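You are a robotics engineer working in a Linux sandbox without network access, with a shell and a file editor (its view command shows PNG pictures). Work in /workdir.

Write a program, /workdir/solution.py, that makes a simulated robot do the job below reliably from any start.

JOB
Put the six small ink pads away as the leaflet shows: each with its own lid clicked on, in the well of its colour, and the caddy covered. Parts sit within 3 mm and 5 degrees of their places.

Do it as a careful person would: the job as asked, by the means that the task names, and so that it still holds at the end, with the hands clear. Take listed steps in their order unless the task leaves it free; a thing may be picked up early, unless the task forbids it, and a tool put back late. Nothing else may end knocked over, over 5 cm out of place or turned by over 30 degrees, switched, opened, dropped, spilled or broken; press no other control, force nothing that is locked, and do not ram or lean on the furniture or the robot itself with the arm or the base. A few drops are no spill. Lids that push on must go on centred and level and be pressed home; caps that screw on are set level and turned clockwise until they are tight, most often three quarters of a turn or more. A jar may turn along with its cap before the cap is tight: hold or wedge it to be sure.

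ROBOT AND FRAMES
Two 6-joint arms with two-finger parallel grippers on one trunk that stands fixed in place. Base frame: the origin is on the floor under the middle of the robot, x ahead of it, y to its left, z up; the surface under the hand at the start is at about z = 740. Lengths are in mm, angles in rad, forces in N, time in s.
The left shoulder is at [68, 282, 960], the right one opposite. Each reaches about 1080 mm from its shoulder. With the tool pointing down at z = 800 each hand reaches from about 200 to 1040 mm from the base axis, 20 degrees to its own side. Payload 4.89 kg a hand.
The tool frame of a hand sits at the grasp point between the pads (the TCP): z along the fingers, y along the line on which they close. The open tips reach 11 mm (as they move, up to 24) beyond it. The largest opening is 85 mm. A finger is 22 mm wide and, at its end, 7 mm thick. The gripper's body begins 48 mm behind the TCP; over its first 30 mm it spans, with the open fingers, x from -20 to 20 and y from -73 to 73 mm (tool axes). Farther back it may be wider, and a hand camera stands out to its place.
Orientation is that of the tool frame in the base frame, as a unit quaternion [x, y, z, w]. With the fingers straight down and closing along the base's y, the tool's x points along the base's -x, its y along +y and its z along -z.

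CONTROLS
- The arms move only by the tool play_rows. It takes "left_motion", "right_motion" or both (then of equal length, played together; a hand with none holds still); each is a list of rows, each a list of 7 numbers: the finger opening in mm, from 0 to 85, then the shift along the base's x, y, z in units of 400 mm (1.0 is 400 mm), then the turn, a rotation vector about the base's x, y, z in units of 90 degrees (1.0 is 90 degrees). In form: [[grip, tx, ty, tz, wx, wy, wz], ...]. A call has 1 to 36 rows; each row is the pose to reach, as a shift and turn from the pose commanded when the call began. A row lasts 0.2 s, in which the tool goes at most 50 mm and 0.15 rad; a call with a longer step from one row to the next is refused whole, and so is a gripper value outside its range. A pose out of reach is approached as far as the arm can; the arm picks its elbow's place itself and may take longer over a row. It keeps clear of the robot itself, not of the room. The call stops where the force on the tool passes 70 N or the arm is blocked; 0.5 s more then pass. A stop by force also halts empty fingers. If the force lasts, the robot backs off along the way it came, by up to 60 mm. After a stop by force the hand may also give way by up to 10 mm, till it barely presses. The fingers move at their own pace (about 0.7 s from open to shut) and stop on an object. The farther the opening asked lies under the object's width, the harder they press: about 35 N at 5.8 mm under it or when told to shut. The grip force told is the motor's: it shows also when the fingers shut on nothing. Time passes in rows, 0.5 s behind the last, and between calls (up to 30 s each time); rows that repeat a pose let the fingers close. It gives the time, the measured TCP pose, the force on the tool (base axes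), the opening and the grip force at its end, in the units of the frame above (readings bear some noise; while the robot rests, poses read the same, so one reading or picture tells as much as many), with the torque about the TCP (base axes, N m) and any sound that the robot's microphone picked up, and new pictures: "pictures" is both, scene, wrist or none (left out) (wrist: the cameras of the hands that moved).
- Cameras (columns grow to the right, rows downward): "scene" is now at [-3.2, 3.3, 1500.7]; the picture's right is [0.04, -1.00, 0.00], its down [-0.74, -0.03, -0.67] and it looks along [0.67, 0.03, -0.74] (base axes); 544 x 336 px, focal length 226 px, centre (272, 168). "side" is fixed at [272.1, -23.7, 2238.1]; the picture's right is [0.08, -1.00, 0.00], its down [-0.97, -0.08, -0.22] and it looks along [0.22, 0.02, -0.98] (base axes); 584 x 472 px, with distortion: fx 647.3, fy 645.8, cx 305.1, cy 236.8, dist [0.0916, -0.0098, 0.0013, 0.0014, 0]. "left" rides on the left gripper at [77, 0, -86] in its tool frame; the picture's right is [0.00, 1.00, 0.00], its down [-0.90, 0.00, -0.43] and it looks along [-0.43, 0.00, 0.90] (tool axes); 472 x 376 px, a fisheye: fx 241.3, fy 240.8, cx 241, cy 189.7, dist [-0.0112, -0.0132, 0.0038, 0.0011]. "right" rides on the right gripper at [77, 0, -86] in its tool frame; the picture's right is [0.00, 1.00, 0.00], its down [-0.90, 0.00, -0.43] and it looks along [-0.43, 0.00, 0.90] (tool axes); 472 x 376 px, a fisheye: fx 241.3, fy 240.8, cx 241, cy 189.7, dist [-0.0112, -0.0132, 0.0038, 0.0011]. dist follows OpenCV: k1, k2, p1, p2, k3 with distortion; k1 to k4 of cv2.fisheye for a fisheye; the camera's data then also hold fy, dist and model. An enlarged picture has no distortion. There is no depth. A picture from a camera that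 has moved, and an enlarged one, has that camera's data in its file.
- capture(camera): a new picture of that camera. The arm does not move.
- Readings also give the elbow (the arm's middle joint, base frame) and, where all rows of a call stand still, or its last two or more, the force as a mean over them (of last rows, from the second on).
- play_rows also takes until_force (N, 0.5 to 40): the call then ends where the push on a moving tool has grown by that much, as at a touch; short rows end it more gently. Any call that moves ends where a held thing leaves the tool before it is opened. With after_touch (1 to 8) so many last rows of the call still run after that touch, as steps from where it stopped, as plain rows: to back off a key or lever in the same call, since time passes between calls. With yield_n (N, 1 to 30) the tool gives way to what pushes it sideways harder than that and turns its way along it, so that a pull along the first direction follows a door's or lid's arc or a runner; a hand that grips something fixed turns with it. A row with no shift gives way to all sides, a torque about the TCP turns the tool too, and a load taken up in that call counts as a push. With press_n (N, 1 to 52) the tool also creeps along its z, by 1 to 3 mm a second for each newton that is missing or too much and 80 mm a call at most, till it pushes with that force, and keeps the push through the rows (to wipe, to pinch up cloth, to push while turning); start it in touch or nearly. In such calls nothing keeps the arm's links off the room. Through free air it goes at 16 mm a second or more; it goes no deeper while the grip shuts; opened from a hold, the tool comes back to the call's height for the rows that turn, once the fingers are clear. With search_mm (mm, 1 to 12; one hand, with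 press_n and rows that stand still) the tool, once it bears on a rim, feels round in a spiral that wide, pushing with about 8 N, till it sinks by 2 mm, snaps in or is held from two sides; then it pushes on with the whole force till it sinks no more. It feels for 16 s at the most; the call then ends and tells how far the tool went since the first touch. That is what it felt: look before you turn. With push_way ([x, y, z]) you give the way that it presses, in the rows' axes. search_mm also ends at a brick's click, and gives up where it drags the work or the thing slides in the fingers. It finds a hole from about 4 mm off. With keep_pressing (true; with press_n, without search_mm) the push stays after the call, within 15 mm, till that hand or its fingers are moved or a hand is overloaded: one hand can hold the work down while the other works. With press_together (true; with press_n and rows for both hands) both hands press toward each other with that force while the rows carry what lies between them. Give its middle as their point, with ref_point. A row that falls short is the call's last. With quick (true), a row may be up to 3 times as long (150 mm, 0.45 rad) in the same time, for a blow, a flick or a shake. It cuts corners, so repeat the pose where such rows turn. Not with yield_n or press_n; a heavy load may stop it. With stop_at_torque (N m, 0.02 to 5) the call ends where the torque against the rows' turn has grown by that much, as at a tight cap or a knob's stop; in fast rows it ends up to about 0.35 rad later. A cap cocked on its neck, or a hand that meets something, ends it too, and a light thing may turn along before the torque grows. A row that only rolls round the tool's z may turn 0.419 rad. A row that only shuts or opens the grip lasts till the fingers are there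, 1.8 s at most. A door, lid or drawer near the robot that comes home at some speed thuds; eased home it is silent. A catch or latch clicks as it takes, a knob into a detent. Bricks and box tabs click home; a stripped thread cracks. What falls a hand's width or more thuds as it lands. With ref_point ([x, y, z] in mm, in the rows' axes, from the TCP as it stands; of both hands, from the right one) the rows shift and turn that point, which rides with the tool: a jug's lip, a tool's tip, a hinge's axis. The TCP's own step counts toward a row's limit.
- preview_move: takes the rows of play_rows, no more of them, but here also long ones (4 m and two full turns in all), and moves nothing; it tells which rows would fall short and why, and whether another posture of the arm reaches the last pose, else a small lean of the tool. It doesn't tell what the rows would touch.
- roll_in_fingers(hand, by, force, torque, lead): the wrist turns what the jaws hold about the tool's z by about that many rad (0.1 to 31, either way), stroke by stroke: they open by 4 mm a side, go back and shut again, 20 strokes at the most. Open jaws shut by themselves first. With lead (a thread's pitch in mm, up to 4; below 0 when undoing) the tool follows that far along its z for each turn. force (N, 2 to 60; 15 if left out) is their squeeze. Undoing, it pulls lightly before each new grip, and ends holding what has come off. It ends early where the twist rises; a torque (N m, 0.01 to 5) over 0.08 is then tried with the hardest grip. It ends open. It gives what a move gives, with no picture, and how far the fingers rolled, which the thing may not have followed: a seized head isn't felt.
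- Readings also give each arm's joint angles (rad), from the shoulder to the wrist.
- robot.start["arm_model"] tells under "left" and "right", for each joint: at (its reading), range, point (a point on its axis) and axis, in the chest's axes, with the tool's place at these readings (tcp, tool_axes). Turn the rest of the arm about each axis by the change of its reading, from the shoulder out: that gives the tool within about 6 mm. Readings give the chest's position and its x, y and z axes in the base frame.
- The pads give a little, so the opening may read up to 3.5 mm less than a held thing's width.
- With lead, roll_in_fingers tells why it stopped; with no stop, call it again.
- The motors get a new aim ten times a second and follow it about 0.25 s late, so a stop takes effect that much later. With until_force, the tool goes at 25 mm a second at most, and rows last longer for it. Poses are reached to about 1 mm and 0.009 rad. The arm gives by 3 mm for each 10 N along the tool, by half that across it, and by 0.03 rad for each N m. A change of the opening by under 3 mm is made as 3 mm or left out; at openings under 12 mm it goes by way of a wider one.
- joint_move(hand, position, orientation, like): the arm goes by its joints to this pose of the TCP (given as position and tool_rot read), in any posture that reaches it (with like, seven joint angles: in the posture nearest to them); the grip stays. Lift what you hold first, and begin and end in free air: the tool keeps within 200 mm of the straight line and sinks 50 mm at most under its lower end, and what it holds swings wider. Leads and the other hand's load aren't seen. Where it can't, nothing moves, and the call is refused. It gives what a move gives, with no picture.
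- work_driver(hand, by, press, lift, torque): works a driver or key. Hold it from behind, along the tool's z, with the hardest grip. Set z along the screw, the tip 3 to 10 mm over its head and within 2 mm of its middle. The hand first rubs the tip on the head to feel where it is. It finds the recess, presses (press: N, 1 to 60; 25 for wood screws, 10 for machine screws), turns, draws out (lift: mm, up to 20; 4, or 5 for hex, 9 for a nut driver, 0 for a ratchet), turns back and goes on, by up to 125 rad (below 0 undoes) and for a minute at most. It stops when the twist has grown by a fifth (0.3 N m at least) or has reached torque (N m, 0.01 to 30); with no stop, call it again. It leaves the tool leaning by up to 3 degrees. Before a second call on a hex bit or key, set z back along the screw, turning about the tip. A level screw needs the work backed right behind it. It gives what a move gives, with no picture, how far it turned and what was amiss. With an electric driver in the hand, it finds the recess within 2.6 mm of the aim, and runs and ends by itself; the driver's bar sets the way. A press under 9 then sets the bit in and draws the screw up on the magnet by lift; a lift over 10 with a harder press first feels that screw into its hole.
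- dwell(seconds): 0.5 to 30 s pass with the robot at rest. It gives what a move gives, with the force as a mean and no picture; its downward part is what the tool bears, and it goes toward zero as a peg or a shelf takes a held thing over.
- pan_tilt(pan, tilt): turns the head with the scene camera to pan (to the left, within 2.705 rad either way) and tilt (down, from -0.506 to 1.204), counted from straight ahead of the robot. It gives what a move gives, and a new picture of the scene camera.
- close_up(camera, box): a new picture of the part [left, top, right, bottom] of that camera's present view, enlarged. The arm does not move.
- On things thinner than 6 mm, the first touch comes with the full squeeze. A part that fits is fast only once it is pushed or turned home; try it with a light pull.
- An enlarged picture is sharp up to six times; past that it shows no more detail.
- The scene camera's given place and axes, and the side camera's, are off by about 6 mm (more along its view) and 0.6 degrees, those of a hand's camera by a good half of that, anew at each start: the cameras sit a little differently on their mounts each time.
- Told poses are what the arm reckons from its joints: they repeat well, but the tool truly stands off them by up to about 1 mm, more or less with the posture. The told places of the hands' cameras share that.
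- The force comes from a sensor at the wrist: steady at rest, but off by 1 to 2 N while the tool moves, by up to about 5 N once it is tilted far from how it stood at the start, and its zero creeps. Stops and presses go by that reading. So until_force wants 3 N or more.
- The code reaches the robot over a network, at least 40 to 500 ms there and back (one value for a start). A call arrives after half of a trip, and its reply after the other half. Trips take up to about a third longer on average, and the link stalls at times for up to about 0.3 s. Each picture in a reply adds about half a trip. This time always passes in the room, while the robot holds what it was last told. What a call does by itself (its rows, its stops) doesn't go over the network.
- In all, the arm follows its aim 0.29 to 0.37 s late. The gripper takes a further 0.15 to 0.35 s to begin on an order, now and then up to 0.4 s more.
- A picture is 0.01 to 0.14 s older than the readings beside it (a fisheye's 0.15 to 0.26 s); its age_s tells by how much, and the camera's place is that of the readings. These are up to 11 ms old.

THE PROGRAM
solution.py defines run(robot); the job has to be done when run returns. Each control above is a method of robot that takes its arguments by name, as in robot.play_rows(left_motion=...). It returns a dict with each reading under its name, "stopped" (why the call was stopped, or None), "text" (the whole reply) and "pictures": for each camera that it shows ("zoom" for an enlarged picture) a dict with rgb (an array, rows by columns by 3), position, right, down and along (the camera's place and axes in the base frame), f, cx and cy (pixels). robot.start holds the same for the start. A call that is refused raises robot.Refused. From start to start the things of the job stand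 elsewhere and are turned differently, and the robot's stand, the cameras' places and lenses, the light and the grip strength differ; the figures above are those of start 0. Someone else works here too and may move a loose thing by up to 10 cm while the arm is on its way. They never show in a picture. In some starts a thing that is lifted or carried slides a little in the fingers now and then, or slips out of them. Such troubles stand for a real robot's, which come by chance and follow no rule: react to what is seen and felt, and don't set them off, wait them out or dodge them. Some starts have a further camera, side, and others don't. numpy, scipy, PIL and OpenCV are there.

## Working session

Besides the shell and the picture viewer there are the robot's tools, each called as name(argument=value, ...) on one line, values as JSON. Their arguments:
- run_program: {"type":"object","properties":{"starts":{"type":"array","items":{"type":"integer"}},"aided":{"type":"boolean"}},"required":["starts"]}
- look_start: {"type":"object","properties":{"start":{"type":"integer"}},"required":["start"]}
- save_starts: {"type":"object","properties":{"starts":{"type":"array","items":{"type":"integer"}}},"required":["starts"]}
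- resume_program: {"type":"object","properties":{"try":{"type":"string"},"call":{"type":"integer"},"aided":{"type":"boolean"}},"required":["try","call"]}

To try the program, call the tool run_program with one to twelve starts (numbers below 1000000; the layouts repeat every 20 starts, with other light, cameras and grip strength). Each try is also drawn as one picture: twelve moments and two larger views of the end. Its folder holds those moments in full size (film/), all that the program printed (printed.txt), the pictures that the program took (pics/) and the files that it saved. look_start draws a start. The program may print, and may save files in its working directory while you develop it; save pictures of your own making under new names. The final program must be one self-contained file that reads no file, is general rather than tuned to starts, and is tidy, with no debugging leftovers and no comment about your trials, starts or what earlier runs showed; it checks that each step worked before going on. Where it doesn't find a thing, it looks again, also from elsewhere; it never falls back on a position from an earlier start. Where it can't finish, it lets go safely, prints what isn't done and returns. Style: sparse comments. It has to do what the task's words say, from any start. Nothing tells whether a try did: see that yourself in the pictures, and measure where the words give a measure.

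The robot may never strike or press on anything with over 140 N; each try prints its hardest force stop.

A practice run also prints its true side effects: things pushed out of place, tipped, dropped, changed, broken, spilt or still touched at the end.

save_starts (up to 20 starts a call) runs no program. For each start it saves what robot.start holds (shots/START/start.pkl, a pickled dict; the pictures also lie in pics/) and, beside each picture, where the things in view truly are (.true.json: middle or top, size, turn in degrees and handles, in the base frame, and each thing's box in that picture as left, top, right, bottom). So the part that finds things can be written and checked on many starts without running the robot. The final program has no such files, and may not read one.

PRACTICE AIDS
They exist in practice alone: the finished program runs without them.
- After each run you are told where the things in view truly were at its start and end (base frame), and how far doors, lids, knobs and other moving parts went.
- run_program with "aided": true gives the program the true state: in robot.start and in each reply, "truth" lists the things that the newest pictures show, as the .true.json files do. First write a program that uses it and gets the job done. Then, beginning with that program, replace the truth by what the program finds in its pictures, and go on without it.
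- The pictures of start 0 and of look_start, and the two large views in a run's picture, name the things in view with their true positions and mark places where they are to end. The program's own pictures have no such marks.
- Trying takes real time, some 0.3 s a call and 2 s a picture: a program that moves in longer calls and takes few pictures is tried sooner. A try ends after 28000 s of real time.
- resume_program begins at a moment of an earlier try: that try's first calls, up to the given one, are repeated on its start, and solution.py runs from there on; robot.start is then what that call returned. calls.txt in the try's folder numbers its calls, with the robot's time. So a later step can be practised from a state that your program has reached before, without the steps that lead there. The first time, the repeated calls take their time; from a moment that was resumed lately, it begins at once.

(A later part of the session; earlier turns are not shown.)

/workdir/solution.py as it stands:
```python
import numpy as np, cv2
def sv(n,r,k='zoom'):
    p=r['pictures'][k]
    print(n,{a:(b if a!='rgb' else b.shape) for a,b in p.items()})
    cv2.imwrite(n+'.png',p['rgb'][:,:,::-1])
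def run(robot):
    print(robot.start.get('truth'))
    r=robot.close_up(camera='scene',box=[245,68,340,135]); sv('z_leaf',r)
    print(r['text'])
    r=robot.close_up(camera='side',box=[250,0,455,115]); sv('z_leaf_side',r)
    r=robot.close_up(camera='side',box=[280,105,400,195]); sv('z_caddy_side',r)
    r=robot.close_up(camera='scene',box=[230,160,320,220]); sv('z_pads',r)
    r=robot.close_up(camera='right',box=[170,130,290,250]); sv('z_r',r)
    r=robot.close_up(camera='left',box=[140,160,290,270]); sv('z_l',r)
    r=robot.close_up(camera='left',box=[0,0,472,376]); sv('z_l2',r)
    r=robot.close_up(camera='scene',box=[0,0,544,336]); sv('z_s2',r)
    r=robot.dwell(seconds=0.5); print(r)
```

```bash
cd /workdir; ls -R runs | head -60; head -c 3000 runs/002_start0/printed.txt | cut -c1-600; grep -a '^z_' runs/002_start0/printed.txt; cat runs/002_start0/calls.txt
```

```text
runs:
002_start0

runs/002_start0:
calls.txt
film
film.png
pics
printed.txt
solution.py
z_caddy_side.png
z_l.png
z_l2.png
z_leaf.png
z_leaf_side.png
z_pads.png
z_r.png
z_s2.png

runs/002_start0/film:
00_0s.png
01_0s.png
02_0s.png
03_0s.png
04_0s.png
05_0s.png
06_4s.png
07_4s.png
08_4s.png
09_4s.png
10_4s.png
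11_4s.png

runs/002_start0/pics:
000_left.json
000_left.png
000_right.json
000_right.png
000_scene.json
000_scene.png
000_side.json
000_side.png
001_zoom.json
001_zoom.png
002_zoom.json
002_zoom.png
003_zoom.json
003_zoom.png
004_zoom.json
004_zoom.png
005_zoom.json
005_zoom.png
006_zoom.json
006_zoom.png
007_zoom.json
007_zoom.png
008_zoom.json
008_zoom.png
[{'name': 'ink caddy', 'centre': [820.0, -50.0, 768.0], 'size': [220.0, 158.0, 41.0], 'yaw': -90.0, 'tilt': 0, 'foot_top_z': [748.0, 789.0]}, {'name': 'small ink pad', 'centre': [805.0, 342.0, 759.0], 'size': [40.0, 40.0, 23.0], 'yaw': -120.0, 'tilt': 0, 'foot_top_z': [748.0, 771.0]}, {'name': 'small ink pad', 'centre': [797.0, 121.0, 759.0], 'size': [40.0, 40.0, 23.0], 'yaw': -155.0, 'tilt': 0, 'foot_top_z': [748.0, 771.0]}, {'name': 'small ink pad', 'centre': [874.0, 376.0, 759.0], 'size': [40.0, 40.0, 23.0], 'yaw': 149.0, 'tilt': 0, 'foot_top_z': [748.0, 771.0]}, {'name': 'small ink pad', '
z_leaf {'position': array([  -3.2,    3.3, 1500.7]), 'right': array([ 0.0391, -0.9992,  0.    ]), 'down': array([-0.7408, -0.029 , -0.6711]), 'along': array([ 0.6706,  0.0262, -0.7414]), 'f': 1133.3, 'cx': 169.2, 'cy': 501.5, 'age_s': 0.093, 'rgb': (336, 544, 3)}
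5.01 times; it has an f, cx and cy of its own
z_leaf_side {'position': array([ 272.1,  -23.7, 2238.1]), 'right': array([ 0.0783, -0.9969,  0.    ]), 'down': array([-0.9726, -0.0764, -0.2198]), 'along': array([ 0.2191,  0.0172, -0.9756]), 'f': 1857.2, 'cx': 157.6, 'cy': 702.9, 'age_s': 0.102, 'rgb': (475, 584, 3)}
z_caddy_side {'position': array([ 272.1,  -23.7, 2238.1]), 'right': array([ 0.0783, -0.9969,  0.    ]), 'down': array([-0.9726, -0.0764, -0.2198]), 'along': array([ 0.2191,  0.0172, -0.9756]), 'f': 3158.2, 'cx': 122.2, 'cy': 660.6, 'age_s': 0.093, 'rgb': (475, 584, 3)}
z_leaf {'position': array([  -3.2,    3.3, 1500.7]), 'right': array([ 0.0391, -0.9992,  0.    ]), 'down': array([-0.7408, -0.029 , -0.6711]), 'along': array([ 0.6706,  0.0262, -0.7414]), 'f': 1133.3, 'cx': 169.2, 'cy': 501.5, 'age_s': 0.093, 'rgb': (336, 544, 3)}
z_leaf_side {'position': array([ 272.1,  -23.7, 2238.1]), 'right': array([ 0.0783, -0.9969,  0.    ]), 'down': array([-0.9726, -0.0764, -0.2198]), 'along': array([ 0.2191,  0.0172, -0.9756]), 'f': 1857.2, 'cx': 157.6, 'cy': 702.9, 'age_s': 0.102, 'rgb': (475, 584, 3)}
z_caddy_side {'position': array([ 272.1,  -23.7, 2238.1]), 'right': array([ 0.0783, -0.9969,  0.    ]), 'down': array([-0.9726, -0.0764, -0.2198]), 'along': array([ 0.2191,  0.0172, -0.9756]), 'f': 3158.2, 'cx': 122.2, 'cy': 660.6, 'age_s': 0.093, 'rgb': (475, 584, 3)}
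z_pads {'position': array([  -3.2,    3.3, 1500.7]), 'right': array([ 0.0391, -0.9992,  0.    ]), 'down': array([-0.7408, -0.029 , -0.6711]), 'along': array([ 0.6706,  0.0262, -0.7414]), 'f': 1265.5, 'cx': 255.2, 'cy': 44.8, 'age_s': 0.11, 'rgb': (336, 544, 3)}
z_r {'position': array([ 451.3, -186.1, 1095.8]), 'right': array([ 3.e-04,  1.e+00, -1.e-04]), 'down': array([ 9.033e-01, -2.000e-04,  4.290e-01]), 'along': array([ 4.290e-01, -2.000e-04, -9.033e-01]), 'f': 897.8, 'cx': 280.7, 'cy': 234.6, 'age_s': 0.166, 'rgb': (472, 472, 3)}
z_l {'position': array([ 531.2,  318.7, 1185.5]), 'right': array([ 5.e-04,  1.e+00, -7.e-04]), 'down': array([ 9.031e-01, -2.000e-04,  4.293e-01]), 'along': array([ 4.293e-01, -8.000e-04, -9.031e-01]), 'f': 693.6, 'cx': 323.1, 'cy': 152.9, 'age_s': 0.223, 'rgb': (472, 472, 3)}
z_l2 {'position': array([ 531.2,  318.7, 1185.5]), 'right': array([ 4.e-04,  1.e+00, -6.e-04]), 'down': array([ 9.031e-01, -2.000e-04,  4.294e-01]), 'along': array([ 4.294e-01, -8.000e-04, -9.031e-01]), 'f': 110.1, 'cx': 235.8, 'cy': 235.8, 'age_s': 0.214, 'rgb': (472, 472, 3)}
z_s2 {'position': array([  -3.2,    3.3, 1500.7]), 'right': array([ 0.0391, -0.9992,  0.    ]), 'down': array([-0.7408, -0.029 , -0.6711]), 'along': array([ 0.6706,  0.0262, -0.7414]), 'f': 226.0, 'cx': 272.0, 'cy': 168.0, 'age_s': 0.098, 'rgb': (336, 544, 3)}
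1 0.1 s close_up
2 0.4 s close_up
3 0.7 s close_up
4 1.0 s close_up
5 1.5 s close_up
6 1.8 s close_up
7 2.0 s close_up
8 2.4 s close_up
9 3.6 s dwell
```

View /workdir/runs/002_start0/z_leaf.png

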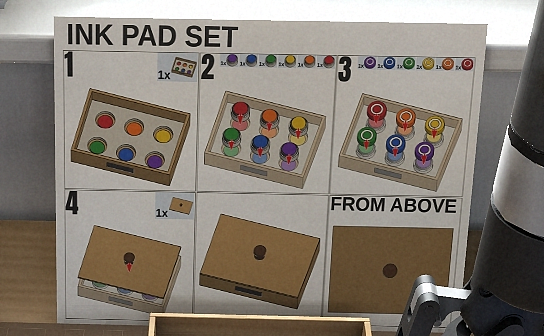

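View /workdir/runs/002_start0/z_leaf_side.png

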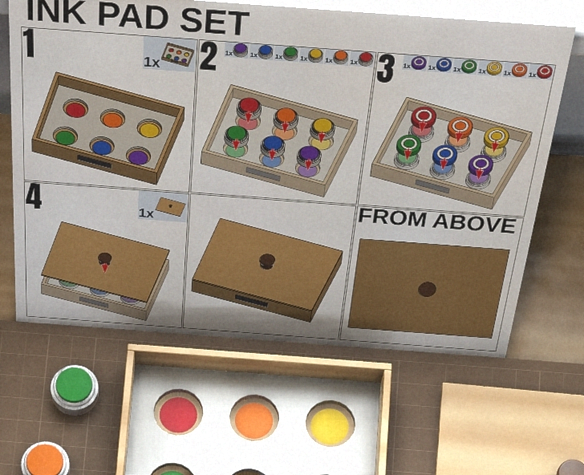

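View /workdir/runs/002_start0/z_caddy_side.png

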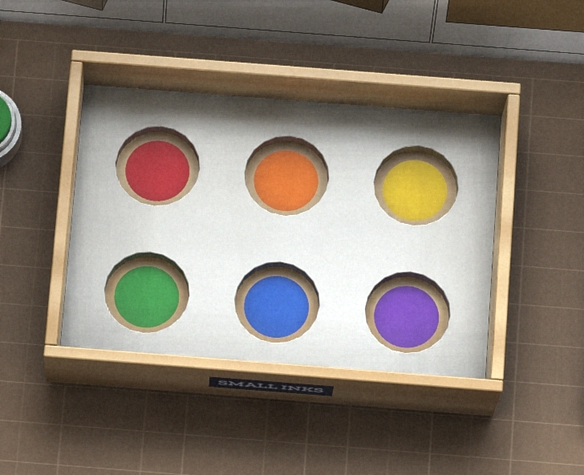

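View /workdir/runs/002_start0/z_pads.png

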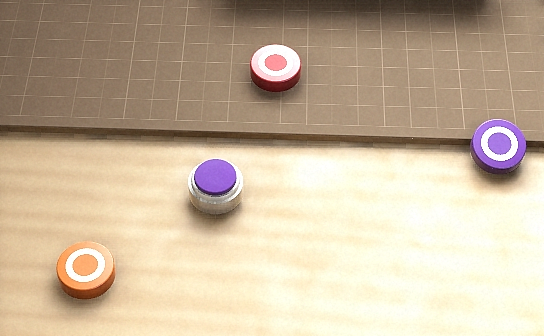

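View /workdir/runs/002_start0/z_r.png

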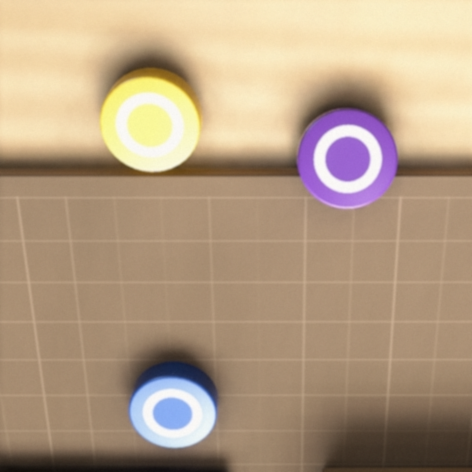

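View /workdir/runs/002_start0/film.png

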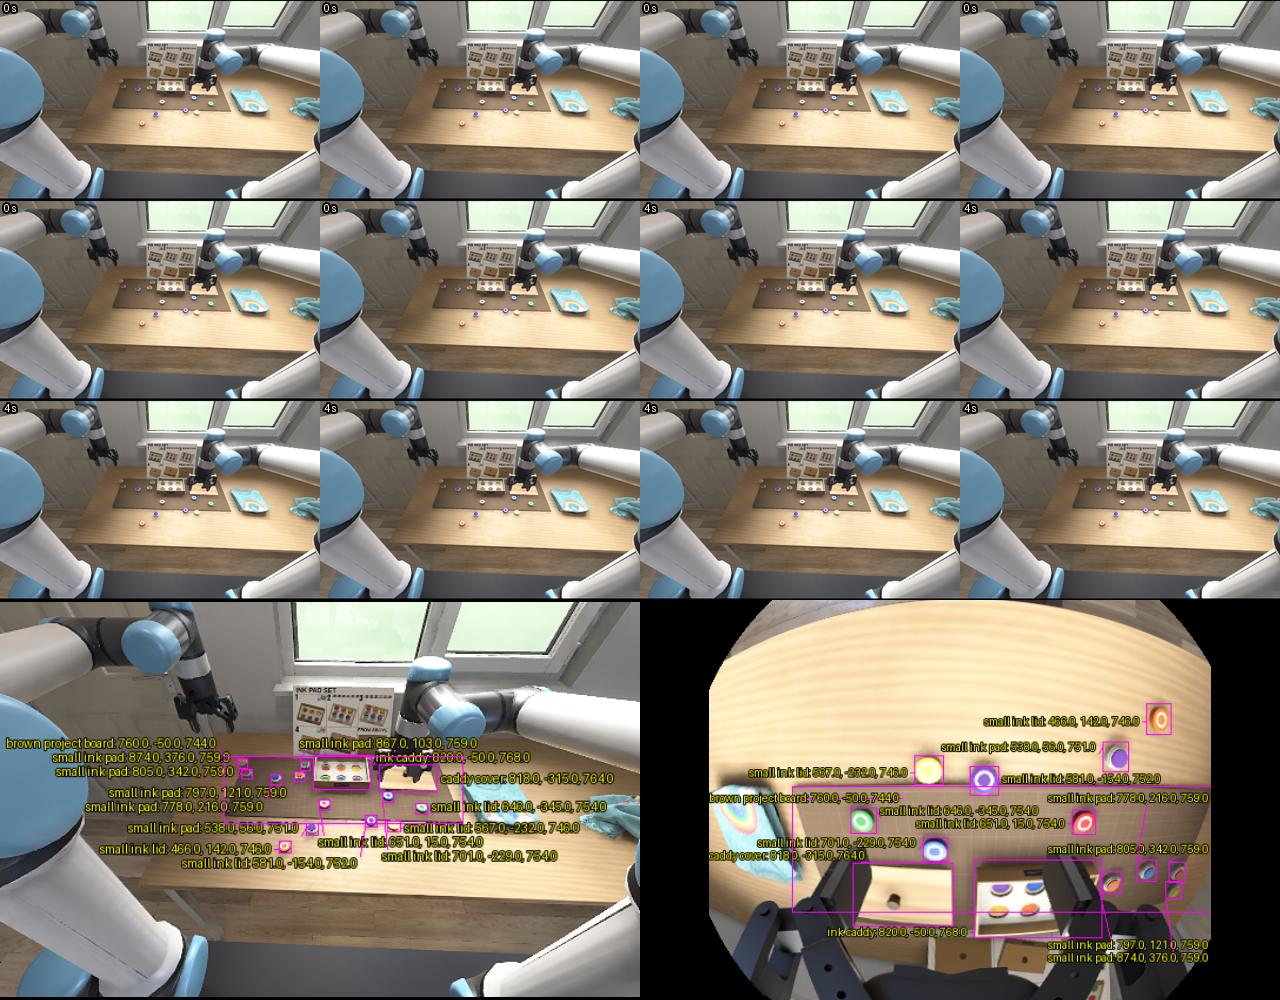

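```bash
mkdir -p /workdir/dev; cd /workdir; cat > dev/lib0.py <<'EOF'
import numpy as np, cv2, pickle
from scipy.spatial.transform import Rotation as Rot
np.set_printoptions(precision=2,suppress=True,linewidth=200)
DOWN=Rot.from_quat([0,1,0,0])
def ori(yaw=0,pitch=0,roll=0):
    # pitch: about the hand's closing axis; + points the fingers away from the camera
    return Rot.from_euler('z',yaw,degrees=True)*Rot.from_euler('y',-pitch,degrees=True)*Rot.from_euler('x',roll,degrees=True)*DOWN
class A:
    def __init__(s,robot,h):
        s.r=robot;s.h=h;s.upd(robot.start);s.g=85;s.cp=s.p.copy();s.cR=s.R
    def upd(s,r):
        s.last=r;s.p=np.array(r[s.h+'_position']);s.R=Rot.from_quat(r[s.h+'_tool_rot']);s.F=np.array(r[s.h+'_force']);s.o=r[s.h+'_opening']
    def go(s,p=None,R=None,g=None,step=40,hold=0,tag='',**kw):
        p=s.cp if p is None else np.array(p,float);R=s.cR if R is None else R
        if g is not None:s.g=g
        d=p-s.cp;w=(R*s.cR.inv()).as_rotvec()
        n=max(1,int(np.ceil(max(np.linalg.norm(d)/step,np.linalg.norm(w)/0.14))))
        assert n+hold<=36,n
        rows=[[s.g,*(d*min(k,n)/n/400),*(w*min(k,n)/n/(np.pi/2))] for k in range(1,n+1+hold)]
        r=s.r.play_rows(**{s.h+'_motion':[[float(x) for x in q] for q in rows]},**kw)
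        s.upd(r)
        s.cp=p;s.cR=R
        print(tag,s.h,'t',r['time_s'],'p',s.p,'err',s.p-p,'rot',(s.R*R.inv()).as_rotvec()*1000,'F',s.F,'o',s.o,'ff',r[s.h+'_finger_force'],r['stopped'])
        if r['stopped'] or 'press_n' in kw: s.cp=s.p.copy(); print('   TEXT',[l for l in r['text'].split('\n') if not l.startswith(('left_','right_','chest','head','time_s','truth'))])
        return r
    def pix(s,P):
        t=s.R.inv().apply(np.array(P)-s.p)-[77,0,-86]
        c=np.array([t[1],-.9031*t[0]-.4294*t[2],-.4294*t[0]+.9031*t[2]])
        rr=np.hypot(c[0],c[1]);th=np.arctan2(rr,c[2]);td=th*(1-.0112*th**2-.0132*th**4+.0038*th**6)
        return 241+241.3*td*c[0]/rr,189.7+240.8*td*c[1]/rr,np.linalg.norm(c)
    def zoom(s,name,P,rad):
        u,v,d=s.pix(P);h=max(39,241*rad/d)
        r=s.r.close_up(camera=s.h,box=[max(0,int(u-h)),max(0,int(v-h)),min(472,int(u+h)),min(376,int(v+h))])
        sv(name,r['pictures']['zoom'],s)
    def cap(s,name):
        r=s.r.capture(camera=s.h);sv(name,r['pictures'][s.h],s)
def sv(n,p,a=None):
    cv2.imwrite(n+'.png',p['rgb'][:,:,::-1])
    q=dict(p)
    if a: q['tcp']=a.p;q['quat']=a.R.as_quat();q['opening']=a.o
    pickle.dump(q,open(n+'.pkl','wb'))
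EOF
cat dev/lib0.py > solution.py; cat >> solution.py <<'EOF'
def run(robot):
    L=A(robot,'left');R=A(robot,'right')
    R.go([560,-420,1000])
    # purple pad 538,56 from the side
    L.go([500,56,900],ori(0));L.cap('a0')
    L.go([560,56,800],ori(0));L.cap('a1');L.zoom('pad_top',[538,56,755],35)
    L.go([440,56,860],ori(0,45));L.go([490,56,790],ori(0,45));L.cap('a2');L.zoom('pad_side',[538,56,751],35)
    L.go([440,100,900],ori(0,45));L.go([420,142,900],ori(0,45));L.go([420,142,790]);L.zoom('lid_side',[466,142,746],35)
    L.go([420,142,900]);L.go([420,250,800],ori(0))
    for g in (85,60,46,40,20,0):
        L.go([420,250,775],ori(0),g=g,hold=4)
        L.go([420,250,740],step=2,until_force=5,tag=f'touch{g}')
        L.go([420,250,775])
    L.go([420,250,900],g=85)
    L.go([820,0,900]);L.cap('c0');L.zoom('c1',[820,-50,760],130)
    L.go([780,-50,860],ori(0,30));L.cap('c2');L.zoom('c3',[820,-50,760],100)
    L.go([780,-50,950]);L.go([600,300,1000],ori(0))
    R.go([740,-315,900],ori(0));R.cap('k0');R.zoom('k1',[818,-315,760],130)
    R.go([660,-290,900],ori(0,55));R.go([670,-290,800],ori(0,55));R.cap('k2');R.zoom('k3',[818,-315,760],50);R.zoom('k4',[739,-215,752],30)
    R.go([660,-290,900],ori(0,55))
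EOF
```

```text
(no output)
```

run_program(starts=[0])

```text
start 0: the program ran to its end; ended at 77 s after 52 calls; force stops 0; side effects: none; picture: runs/003_start0/film.png
truly, at the start (base frame, mm): ink caddy middle [820.0, -50.0, 768.0], turned -90.0 degrees; small ink pad middle [805.0, 342.0, 759.0], turned -120.0 degrees; small ink pad middle [797.0, 121.0, 759.0], turned -155.0 degrees; small ink pad middle [874.0, 376.0, 759.0], turned 149.0 degrees; small ink pad middle [867.0, 103.0, 759.0], turned -71.0 degrees; small ink pad middle [778.0, 216.0, 759.0], turned 7.0 degrees; small ink pad middle [538.0, 56.0, 751.0], turned 30.0 degrees; caddy cover middle [818.0, -315.0, 764.0], turned 89.0 degrees; small ink lid middle [651.0, 15.0, 754.0], turned -43.0 degrees; small ink lid middle [466.0, 142.0, 746.0], turned -11.0 degrees; small ink lid middle [567.0, -232.0, 746.0], turned -39.0 degrees; small ink lid middle [646.0, -345.0, 754.0], turned 163.0 degrees; small ink lid middle [701.0, -229.0, 754.0], turned 1.0 degrees; small ink lid middle [581.0, -154.0, 752.0], turned -164.0 degrees; brown project board middle [760.0, -50.0, 744.0], turned -90.0 degrees
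truly, at the end (base frame, mm): ink caddy middle [820.0, -50.0, 768.0], turned -90.0 degrees; small ink pad middle [805.0, 342.0, 759.0], turned -120.0 degrees; small ink pad middle [797.0, 121.0, 759.0], turned -155.0 degrees; small ink pad middle [874.0, 376.0, 759.0], turned 149.0 degrees; small ink pad middle [867.0, 103.0, 759.0], turned -71.0 degrees; small ink pad middle [778.0, 216.0, 759.0], turned 7.0 degrees; small ink pad middle [538.0, 56.0, 751.0], turned 30.0 degrees; caddy cover middle [818.0, -315.0, 764.0], turned 89.0 degrees; small ink lid middle [651.0, 15.0, 754.0], turned -43.0 degrees; small ink lid middle [466.0, 142.0, 746.0], turned -11.0 degrees; small ink lid middle [567.0, -232.0, 746.0], turned -39.0 degrees; small ink lid middle [646.0, -345.0, 754.0], turned 163.0 degrees; small ink lid middle [701.0, -229.0, 754.0], turned 1.0 degrees; small ink lid middle [581.0, -154.0, 752.0], turned -164.0 degrees; brown project board middle [760.0, -50.0, 744.0], turned -90.0 degrees; folded teal t-shirt middle [695.0, -632.0, 771.0], turned -89.0 degrees
.7 p [419.1 250.5 775.1] err [-0.9  0.5  0.1] rot [-4. -2.  2.] F [ 0.2  0.7 -0.4] o 20.3 ff 0.1 None
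touch20 left t 47.9 p [419.1 250.3 764.2] err [-0.9  0.3 24.2] rot [-4.  0.  0.] F [-0.1  0.6  1.1] o 20.3 ff 0.0 stopped in row 8 (left hand): the force on the tool changed by as much as was asked; the commanded pose now lies on the row's line, as far along as the tool got
   TEXT ["left joints allow a turn about the tool's z of: [3.142, -2.967]", "stopped in row 8 (left hand): the force on the tool changed by as much as was asked; the commanded pose now lies on the row's line, as far along as the tool got"]
 left t 48.9 p [419.9 250.4 774.7] err [-0.1  0.4 -0.3] rot [-6. -2.  2.] F [-0.2  0.4 -0.2] o 20.3 ff 0.1 None
 left t 51.1 p [420.  250.3 774.7] err [ 0.   0.3 -0.3] rot [-6. -2.  2.] F [ 0.1  0.3 -0.5] o 0.0 ff 25.1 None
touch0 left t 53.5 p [420.2 250.3 763.8] err [ 0.2  0.3 23.8] rot [-4. -2.  0.] F [-0.1 -0.1  0.6] o 0.0 ff 24.9 stopped in row 8 (left hand): the force on the tool changed by as much as was asked; the commanded pose now lies on the row's line, as far along as the tool got
   TEXT ["left joints allow a turn about the tool's z of: [3.142, -2.967]", "stopped in row 8 (left hand): the force on the tool changed by as much as was asked; the commanded pose now lies on the row's line, as far along as the tool got"]
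 left t 54.5 p [419.9 250.2 774.7] err [-0.1  0.2 -0.3] rot [-6. -2.  2.] F [ 0.5 -0.1 -0.3] o 0.0 ff 24.9 None
 left t 56.1 p [419.6 250.  900.1] err [-0.4  0.   0.1] rot [ 0. -4.  2.] F [ 0.  -0.1 -0.4] o 85.3 ff 0.1 None
 left t 59.4 p [819.7  -0.7 900. ] err [-0.3 -0.7  0. ] rot [0. 2. 2.] F [-0.5  0.3  0.2] o 85.3 ff 0.0 None
 left t 61.5 p [780.2 -50.2 860.3] err [ 0.2 -0.2  0.3] rot [ 0.   -2.24  0.  ] F [ 0.4  0.3 -0.1] o 85.3 ff 0.1 None
 left t 63.5 p [779.8 -50.4 949.5] err [-0.2 -0.4 -0.5] rot [ 0.52 -0.31 -1.93] F [ 0.4  0.4 -0.3] o 85.3 ff 0.0 None
 left t 66.3 p [ 600.1  300.2 1000.5] err [0.1 0.2 0.5] rot [-4. -8.  0.] F [-0.4 -0.2 -0.1] o 85.3 ff 0.0 None
 right t 69.2 p [ 739.7 -315.3  901. ] err [-0.3 -0.3  1. ] rot [0. 0. 0.] F [0.1 0.4 0.1] o 85.3 ff 0.0 None
 right t 72.0 p [ 659.4 -289.9  901.2] err [-0.6  0.1  1.2] rot [1.77 1.32 0.92] F [1.7 0.4 0.6] o 85.3 ff 0.1 None
 right t 74.4 p [ 669.9 -289.8  799.9] err [-0.1  0.2 -0.1] rot [ 0.   -0.46  0.  ] F [1.7 0.3 0.5] o 85.3 ff 0.0 None
 right t 76.6 p [ 659.4 -290.2  899.7] err [-0.6 -0.2 -0.3] rot [ 0.   -0.46  0.  ] F [1.9 0.  0. ] o 85.3 ff 0.1 None
```

```bash
cd /workdir/runs/003_start0; grep -v TEXT printed.txt | cut -c1-130 | head -34; cat > /workdir/dev/mont.py <<'EOF'
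import sys,cv2,numpy as np
def mont(out,files,cols=3,w=472):
    ims=[]
    for f in files:
        im=cv2.imread(f) if isinstance(f,str) else f
        s=w/max(im.shape[:2]); im=cv2.resize(im,None,fx=s,fy=s,interpolation=cv2.INTER_AREA if s<1 else cv2.INTER_CUBIC)
        ims.append((im,f if isinstance(f,str) else ''))
    H=max(i.shape[0] for i,_ in ims);o=[]
    for im,n in ims:
        c=np.zeros((H,w,3),np.uint8);c[:im.shape[0],:im.shape[1]]=im[:H,:w]
        cv2.putText(c,n.split('/')[-1][:-4],(3,14),0,.5,(255,0,255),1);o.append(c)
    while len(o)%cols:o.append(np.zeros_like(o[0]))
    cv2.imwrite(out,np.vstack([np.hstack(o[i:i+cols]) for i in range(0,len(o),cols)]))
if __name__=='__main__':
    mont(sys.argv[1],sys.argv[4:],int(sys.argv[2]),int(sys.argv[3]))
EOF
python3 ../../dev/mont.py /tmp/m.png 3 472 a0.png a1.png pad_top.png a2.png pad_side.png lid_side.png; python3 ../../dev/mont.py /tmp/m2.png 4 472 c0.png c1.png c2.png c3.png k1.png k2.png k3.png k4.png
```

```text
 right t 2.0 p [ 560.  -420.8  999.8] err [ 0.  -0.8 -0.2] rot [4. 0. 0.] F [0.2 0.3 0. ] o 85.3 ff 0.1 None
 left t 4.6 p [499.6  56.2 899.7] err [-0.4  0.2 -0.3] rot [2. 0. 0.] F [-0.2  0.1  0.5] o 85.3 ff 0.2 None
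 left t 6.3 p [560.   56.3 799.8] err [ 0.   0.3 -0.2] rot [0. 4. 0.] F [0.2 0.1 0.3] o 85.3 ff 0.0 None
 left t 8.9 p [439.8  55.7 860.3] err [-0.2 -0.3  0.3] rot [-0.77 -0.49  1.85] F [ 0.9 -0.2  0. ] o 85.3 ff 0.0 None
 left t 10.3 p [490.2  56.2 789.7] err [ 0.2  0.2 -0.3] rot [0.32 3.2  4.46] F [0.4 0.2 0.4] o 85.3 ff 0.0 None
 left t 12.6 p [440.  100.2 899.3] err [ 0.   0.2 -0.7] rot [-0.77  1.36  1.85] F [1.  0.6 0.2] o 85.3 ff 0.0 None
 left t 13.8 p [419.8 141.6 900. ] err [-0.2 -0.4  0. ] rot [-1.85  1.36 -0.77] F [0.6 0.2 0.3] o 85.3 ff 0.2 None
 left t 15.2 p [419.7 142.5 789.7] err [-0.3  0.5 -0.3] rot [-1.85 -0.49 -0.77] F [0.8 0.3 0.4] o 85.3 ff 0.1 None
 left t 17.0 p [419.3 142.3 899.8] err [-0.7  0.3 -0.2] rot [0.   1.36 0.  ] F [ 0.8  0.5 -0.3] o 85.3 ff 0.1 None
 left t 19.0 p [419.8 250.  800.3] err [-0.2  0.   0.3] rot [-6. -2.  0.] F [-0.3 -0.1  0. ] o 85.3 ff 0.1 None
 left t 20.8 p [419.5 249.9 774.5] err [-0.5 -0.1 -0.5] rot [-4. -2.  2.] F [-0.3  0.3  0.7] o 85.3 ff 0.1 None
touch85 left t 24.4 p [420.2 249.9 751. ] err [ 0.2 -0.1 11. ] rot [-4. -2.  0.] F [ 0.  -0.3  0.8] o 85.3 ff 0.2 stopped in row 1
 left t 25.5 p [418.7 249.9 774.8] err [-1.3 -0.1 -0.2] rot [-4. -2.  0.] F [-0.1  0.1 -0.2] o 85.3 ff 0.1 None
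 left t 27.9 p [419.  249.9 774.8] err [-1.  -0.1 -0.2] rot [-4. -2.  0.] F [-0.1  0.1 -0.4] o 60.3 ff 0.0 None
touch60 left t 30.7 p [419.9 249.9 758.8] err [-0.1 -0.1 18.8] rot [-4. -2.  0.] F [ 0.2 -0.2  0.9] o 60.3 ff 0.1 stopped in row 1
 left t 31.8 p [419.6 250.6 775.2] err [-0.4  0.6  0.2] rot [-6. -2.  0.] F [-0.1  0.2 -0.6] o 60.3 ff 0.1 None
 left t 34.0 p [419.5 250.4 774.9] err [-0.5  0.4 -0.1] rot [-4. -2.  2.] F [-0.4  0.1 -0.4] o 46.4 ff 0.1 None
touch46 left t 36.5 p [420.1 250.5 761.9] err [ 0.1  0.5 21.9] rot [-4. -2.  2.] F [0.3 0.3 0.8] o 46.4 ff 0.1 stopped in row 9 (l
 left t 37.6 p [419.6 249.6 774.9] err [-0.4 -0.4 -0.1] rot [-4. -2.  2.] F [-0.4  0.4 -0.4] o 46.4 ff 0.1 None
 left t 39.8 p [419.7 249.6 774.9] err [-0.3 -0.4 -0.1] rot [-4. -2.  2.] F [-0.1  0.5 -0.2] o 40.3 ff 0.0 None
touch40 left t 42.2 p [420.4 249.3 762.3] err [ 0.4 -0.7 22.3] rot [-4. -2.  0.] F [0.1 0.4 0.4] o 40.3 ff 0.0 stopped in row 9 (l
 left t 43.2 p [419.  250.5 775.1] err [-1.   0.5  0.1] rot [-6. -2.  2.] F [ 0.2  0.6 -0.4] o 40.3 ff 0.1 None
 left t 45.7 p [419.1 250.5 775.1] err [-0.9  0.5  0.1] rot [-4. -2.  2.] F [ 0.2  0.7 -0.4] o 20.3 ff 0.1 None
touch20 left t 47.9 p [419.1 250.3 764.2] err [-0.9  0.3 24.2] rot [-4.  0.  0.] F [-0.1  0.6  1.1] o 20.3 ff 0.0 stopped in row 8
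 left t 48.9 p [419.9 250.4 774.7] err [-0.1  0.4 -0.3] rot [-6. -2.  2.] F [-0.2  0.4 -0.2] o 20.3 ff 0.1 None
 left t 51.1 p [420.  250.3 774.7] err [ 0.   0.3 -0.3] rot [-6. -2.  2.] F [ 0.1  0.3 -0.5] o 0.0 ff 25.1 None
touch0 left t 53.5 p [420.2 250.3 763.8] err [ 0.2  0.3 23.8] rot [-4. -2.  0.] F [-0.1 -0.1  0.6] o 0.0 ff 24.9 stopped in row 8 
 left t 54.5 p [419.9 250.2 774.7] err [-0.1  0.2 -0.3] rot [-6. -2.  2.] F [ 0.5 -0.1 -0.3] o 0.0 ff 24.9 None
 left t 56.1 p [419.6 250.  900.1] err [-0.4  0.   0.1] rot [ 0. -4.  2.] F [ 0.  -0.1 -0.4] o 85.3 ff 0.1 None
 left t 59.4 p [819.7  -0.7 900. ] err [-0.3 -0.7  0. ] rot [0. 2. 2.] F [-0.5  0.3  0.2] o 85.3 ff 0.0 None
 left t 61.5 p [780.2 -50.2 860.3] err [ 0.2 -0.2  0.3] rot [ 0.   -2.24  0.  ] F [ 0.4  0.3 -0.1] o 85.3 ff 0.1 None
 left t 63.5 p [779.8 -50.4 949.5] err [-0.2 -0.4 -0.5] rot [ 0.52 -0.31 -1.93] F [ 0.4  0.4 -0.3] o 85.3 ff 0.0 None
 left t 66.3 p [ 600.1  300.2 1000.5] err [0.1 0.2 0.5] rot [-4. -8.  0.] F [-0.4 -0.2 -0.1] o 85.3 ff 0.0 None
 right t 69.2 p [ 739.7 -315.3  901. ] err [-0.3 -0.3  1. ] rot [0. 0. 0.] F [0.1 0.4 0.1] o 85.3 ff 0.0 None
```

View /tmp/m.png

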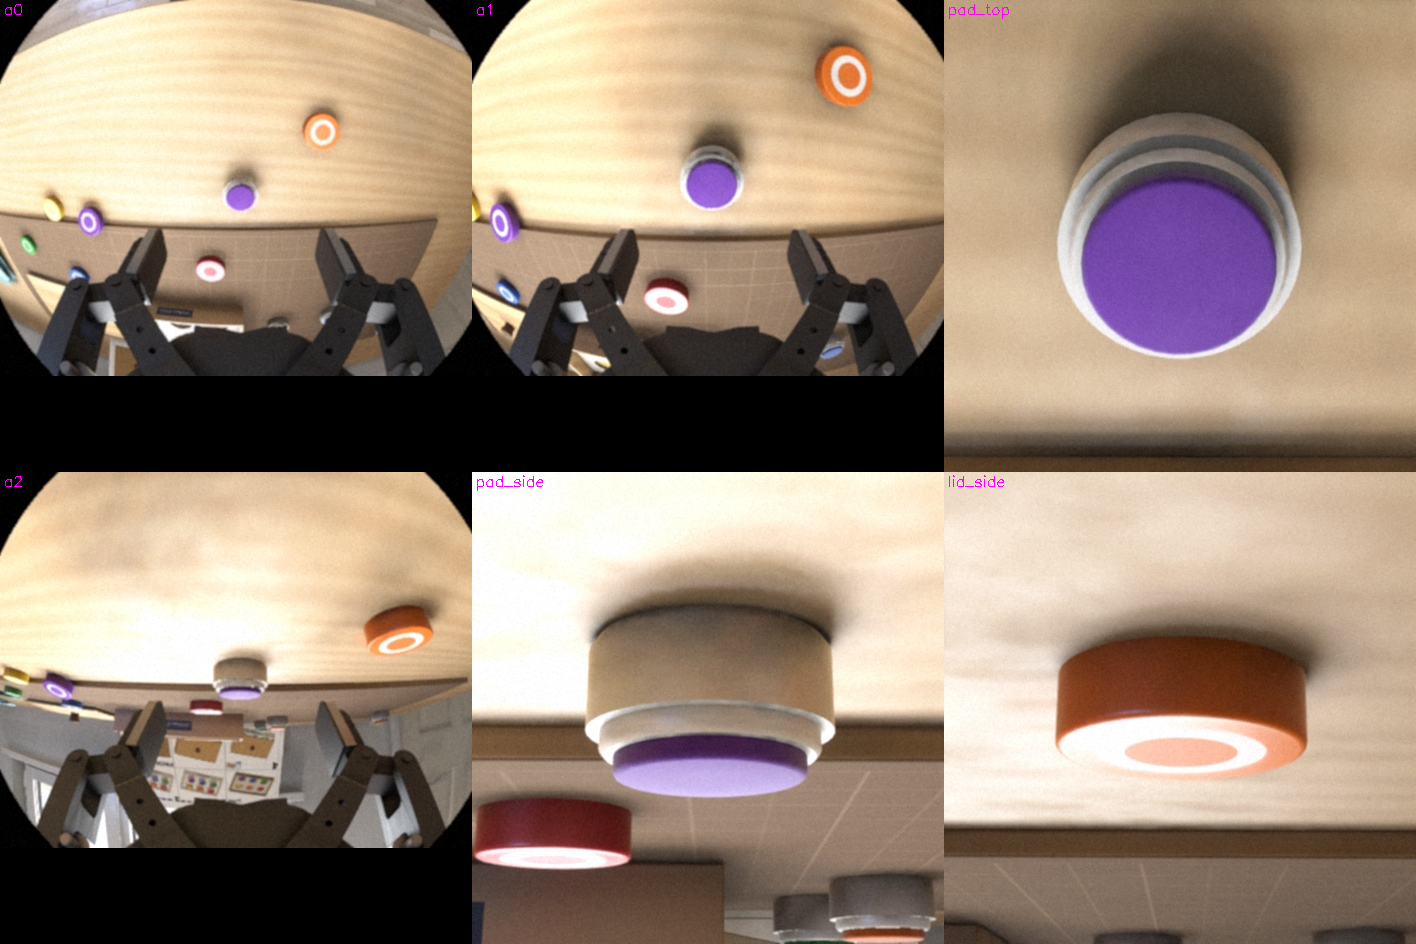

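View /tmp/m2.png

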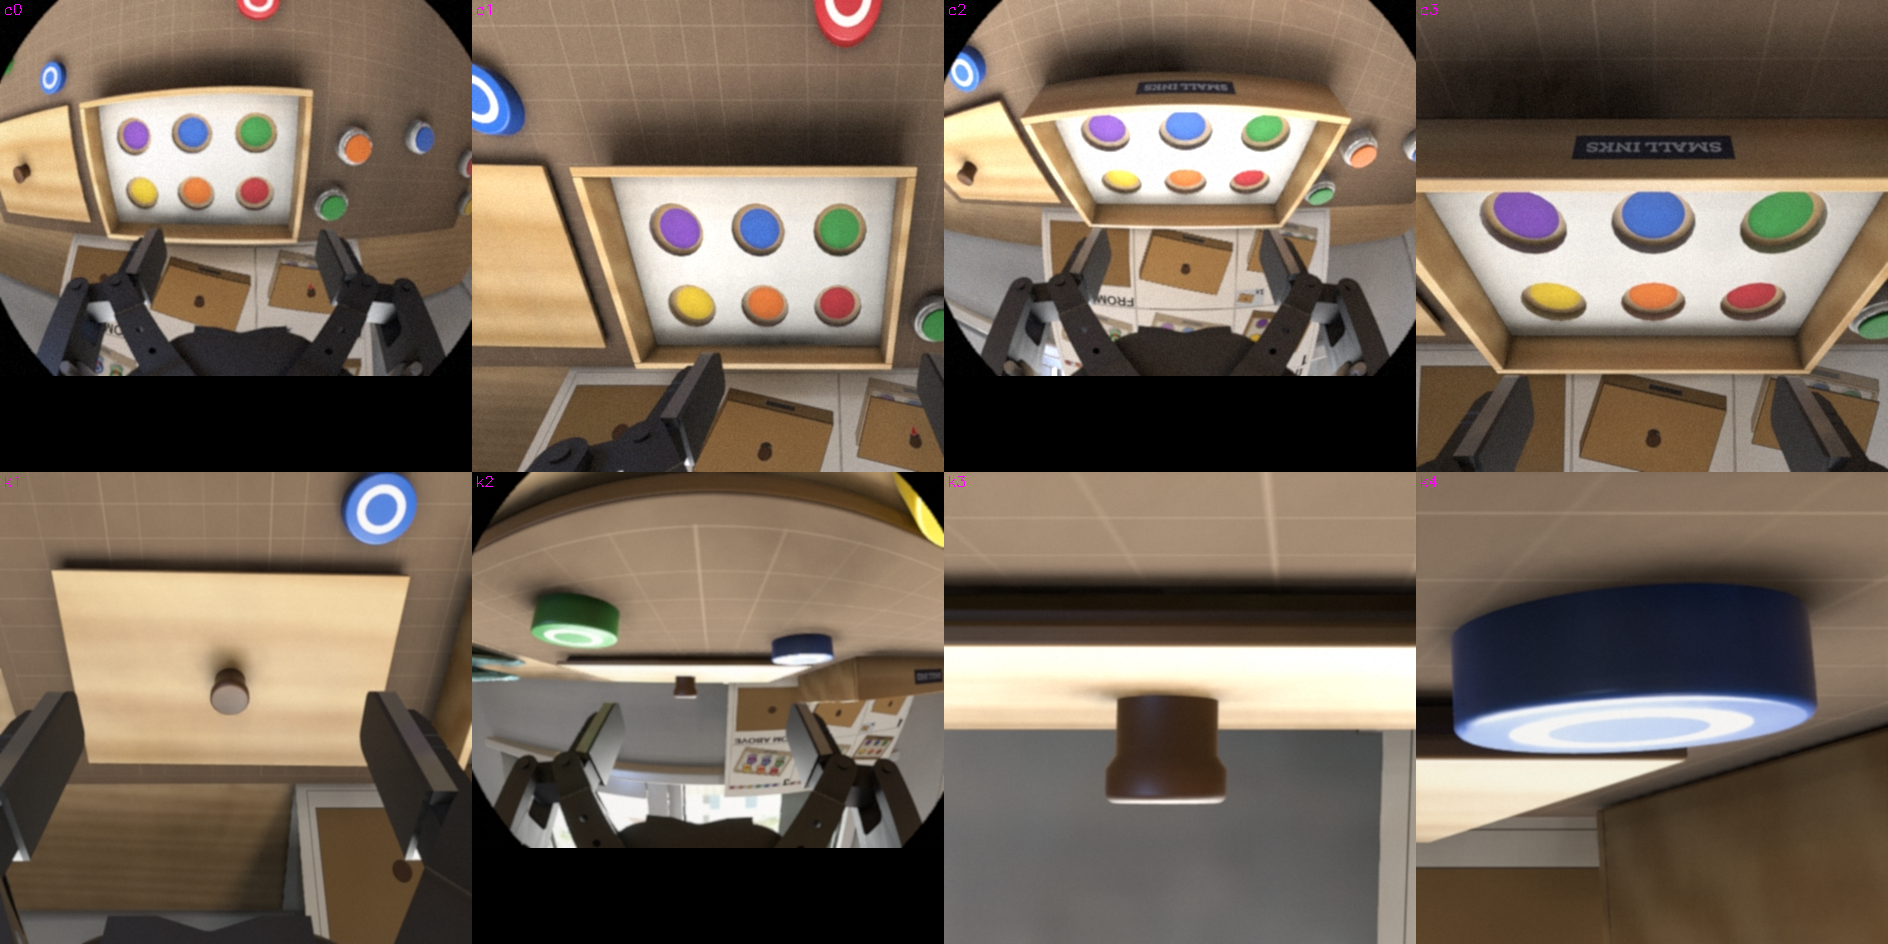

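```bash
cd /workdir; cat > /tmp/a.py <<'EOF'
import pickle,glob,numpy as np
from scipy.spatial.transform import Rotation as Rot
np.set_printoptions(precision=2,suppress=True,linewidth=200)
M=np.array([[0,1,0],[-.9033,0,-.429],[-.429,0,.9033]]).T
for f in sorted(glob.glob('runs/003_start0/*.pkl')):
    p=pickle.load(open(f,'rb'));R=Rot.from_quat(p['quat'])
    C=np.array([p['right'],p['down'],p['along']]).T
    Rt=Rot.from_matrix(C@M.T)
    print(f[-14:],R.inv().apply(p['position']-p['tcp']),Rt.inv().apply(p['position']-p['tcp']),(Rt.inv()*R).as_rotvec()*1000,p['f'],p['cx'],p['cy'],(R.inv()*Rot.from_matrix(C@M.T)).as_rotvec()*1000)
for i in range(0,20,3):
    s=pickle.load(open(f'shots/{i}/start.pkl','rb'))
    for h in ('left','right'):
        p=s['pictures'][h];R=Rot.from_quat(s[h+'_tool_rot']);C=np.array([p['right'],p['down'],p['along']]).T
        print(i,h,R.inv().apply(p['position']-s[h+'_position']),(R.inv()*Rot.from_matrix(C@M.T)).as_rotvec()*1000,p['f'],p['fy'],p['cx'],p['cy'],p['dist']*100,np.array(s['arm_model'][h]['tcp'])+s['chest position']-s[h+'_position'])
EOF
python3 /tmp/a.py
```

```text
_start0/a0.pkl [ 76.6    0.47 -86.2 ] [ 76.58   0.25 -86.22] [-2.08  0.22 -0.54] 241.3 241.0 189.7 [ 2.08 -0.22  0.54]
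_start0/a1.pkl [ 77.34   0.4  -85.89] [ 77.05   0.32 -86.16] [-0.38  3.42 -0.61] 241.3 241.0 189.7 [ 0.38 -3.42  0.61]
_start0/a2.pkl [ 76.93   0.52 -86.3 ] [ 76.86   0.25 -86.36] [-1.91  0.72 -1.33] 241.3 241.0 189.7 [ 1.91 -0.72  1.33]
_start0/c0.pkl [ 76.87   0.55 -85.85] [ 76.69   0.34 -86.01] [-0.82  2.09 -1.83] 241.3 241.0 189.7 [ 0.82 -2.09  1.83]
_start0/c1.pkl [ 76.97   0.85 -85.95] [ 76.73   0.57 -86.17] [-1.6   2.85 -1.84] 294.2 348.6 302.2 [ 1.6  -2.85  1.84]
_start0/c2.pkl [ 76.95   0.1  -86.16] [ 76.95  -0.01 -86.16] [-0.1  -0.08 -1.36] 241.3 241.0 189.7 [0.1  0.08 1.36]
_start0/c3.pkl [ 76.95   0.1  -86.16] [ 77.    -0.03 -86.12] [-0.17 -0.58 -1.51] 363.8 235.8 313.2 [0.17 0.58 1.51]
_start0/k0.pkl [ 77.3  -1.1 -85.7] [ 77.3   -1.11 -85.7 ] [ 0.19 -0.04 -0.38] 241.3 241.0 189.7 [-0.19  0.04  0.38]
_start0/k1.pkl [ 77.3  -1.1 -85.6] [ 77.3   -1.11 -85.6 ] [ 0.19 -0.04 -0.38] 385.2 235.8 148.3 [-0.19  0.04  0.38]
_start0/k2.pkl [ 77.71  -1.   -85.62] [ 77.72  -1.05 -85.61] [-0.47 -0.07 -0.09] 241.3 241.0 189.7 [0.47 0.07 0.09]
_start0/k3.pkl [ 77.79  -1.   -85.56] [ 77.81  -1.05 -85.55] [-0.47 -0.17 -0.09] 1191.7 359.6 151.7 [0.47 0.17 0.09]
_start0/k4.pkl [ 77.79  -1.   -85.56] [ 77.81  -1.05 -85.54] [-0.47 -0.26 -0.09] 1208.4 -264.6 262.9 [0.47 0.26 0.09]
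0/lid_side.pkl [ 77.03   0.5  -86.02] [ 77.13   0.48 -85.94] [-0.45 -1.14  0.21] 1097.7 240.6 190.8 [ 0.45  1.14 -0.21]
0/pad_side.pkl [ 77.     0.52 -86.37] [ 76.92   0.24 -86.45] [-2.02  0.95 -1.35] 1090.7 240.9 152.2 [ 2.02 -0.95  1.35]
t0/pad_top.pkl [ 77.44   0.4  -85.89] [ 77.09   0.32 -86.21] [-0.46  4.09 -0.57] 912.0 239.8 282.2 [ 0.46 -4.09  0.57]
0 left [ 77.    0.5 -86. ] [ 0.57 -0.45  0.44] 241.3 240.8 241.0 189.7 [-1.12 -1.32  0.38  0.11] [-0.1  0.2 -0.1]
0 right [ 77.7  -1.  -85.5] [ 0.1  -0.    0.28] 241.3 240.8 241.0 189.7 [-1.12 -1.32  0.38  0.11] [-0.1  0.1 -0.1]
3 left [ 76.9    0.35 -85.8 ] [ 0.12 -1.12  0.09] 241.3 240.8 241.0 189.7 [-1.12 -1.32  0.38  0.11] [ 0.1  0.  -0.2]
3 right [ 77.57  -0.65 -85.45] [-0.2  -1.69  0.32] 241.3 240.8 241.0 189.7 [-1.12 -1.32  0.38  0.11] [ 0.1  0.3 -0.1]
6 left [ 77.2   0.2 -86.2] [ 2.07 -1.3   0.83] 241.3 240.8 241.0 189.7 [-1.12 -1.32  0.38  0.11] [ 0.  -0.2  0.1]
6 right [ 77.4   -0.85 -86.1 ] [ 1.24 -0.54  1.18] 241.3 240.8 241.0 189.7 [-1.12 -1.32  0.38  0.11] [ 0.1 -0.2  0.2]
9 left [ 77.4   0.3 -86. ] [ 1.09 -2.01  0.56] 241.3 240.8 241.0 189.7 [-1.12 -1.32  0.38  0.11] [-0.4 -0.1  0.1]
9 right [ 77.4  -1.  -85.6] [ 0.99 -2.24 -0.2 ] 241.3 240.8 241.0 189.7 [-1.12 -1.32  0.38  0.11] [ 0.  -0.2  0. ]
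12 left [ 77.2   0.2 -86.1] [-0.64 -0.    0.01] 241.3 240.8 241.0 189.7 [-1.12 -1.32  0.38  0.11] [-0.1  0.1  0.2]
12 right [ 77.3  -1.1 -85.4] [-0.33 -1.07 -0.19] 241.3 240.8 241.0 189.7 [-1.12 -1.32  0.38  0.11] [0.1 0.1 0.1]
15 left [ 77.2   0.3 -86.1] [ 0.2  -2.55  0.78] 241.3 240.8 241.0 189.7 [-1.12 -1.32  0.38  0.11] [0.1 0.1 0.3]
15 right [ 77.5  -0.8 -85.3] [ 0.35 -3.31  0.3 ] 241.3 240.8 241.0 189.7 [-1.12 -1.32  0.38  0.11] [ 0.2 -0.1  0.1]
18 left [ 76.9   0.4 -86. ] [-0.16 -3.76  0.71] 241.3 240.8 241.0 189.7 [-1.12 -1.32  0.38  0.11] [0.1 0.1 0. ]
18 right [ 77.43  -0.74 -85.76] [-0.45 -3.55  0.78] 241.3 240.8 241.0 189.7 [-1.12 -1.32  0.38  0.11] [0.2 0.1 0.1]
```

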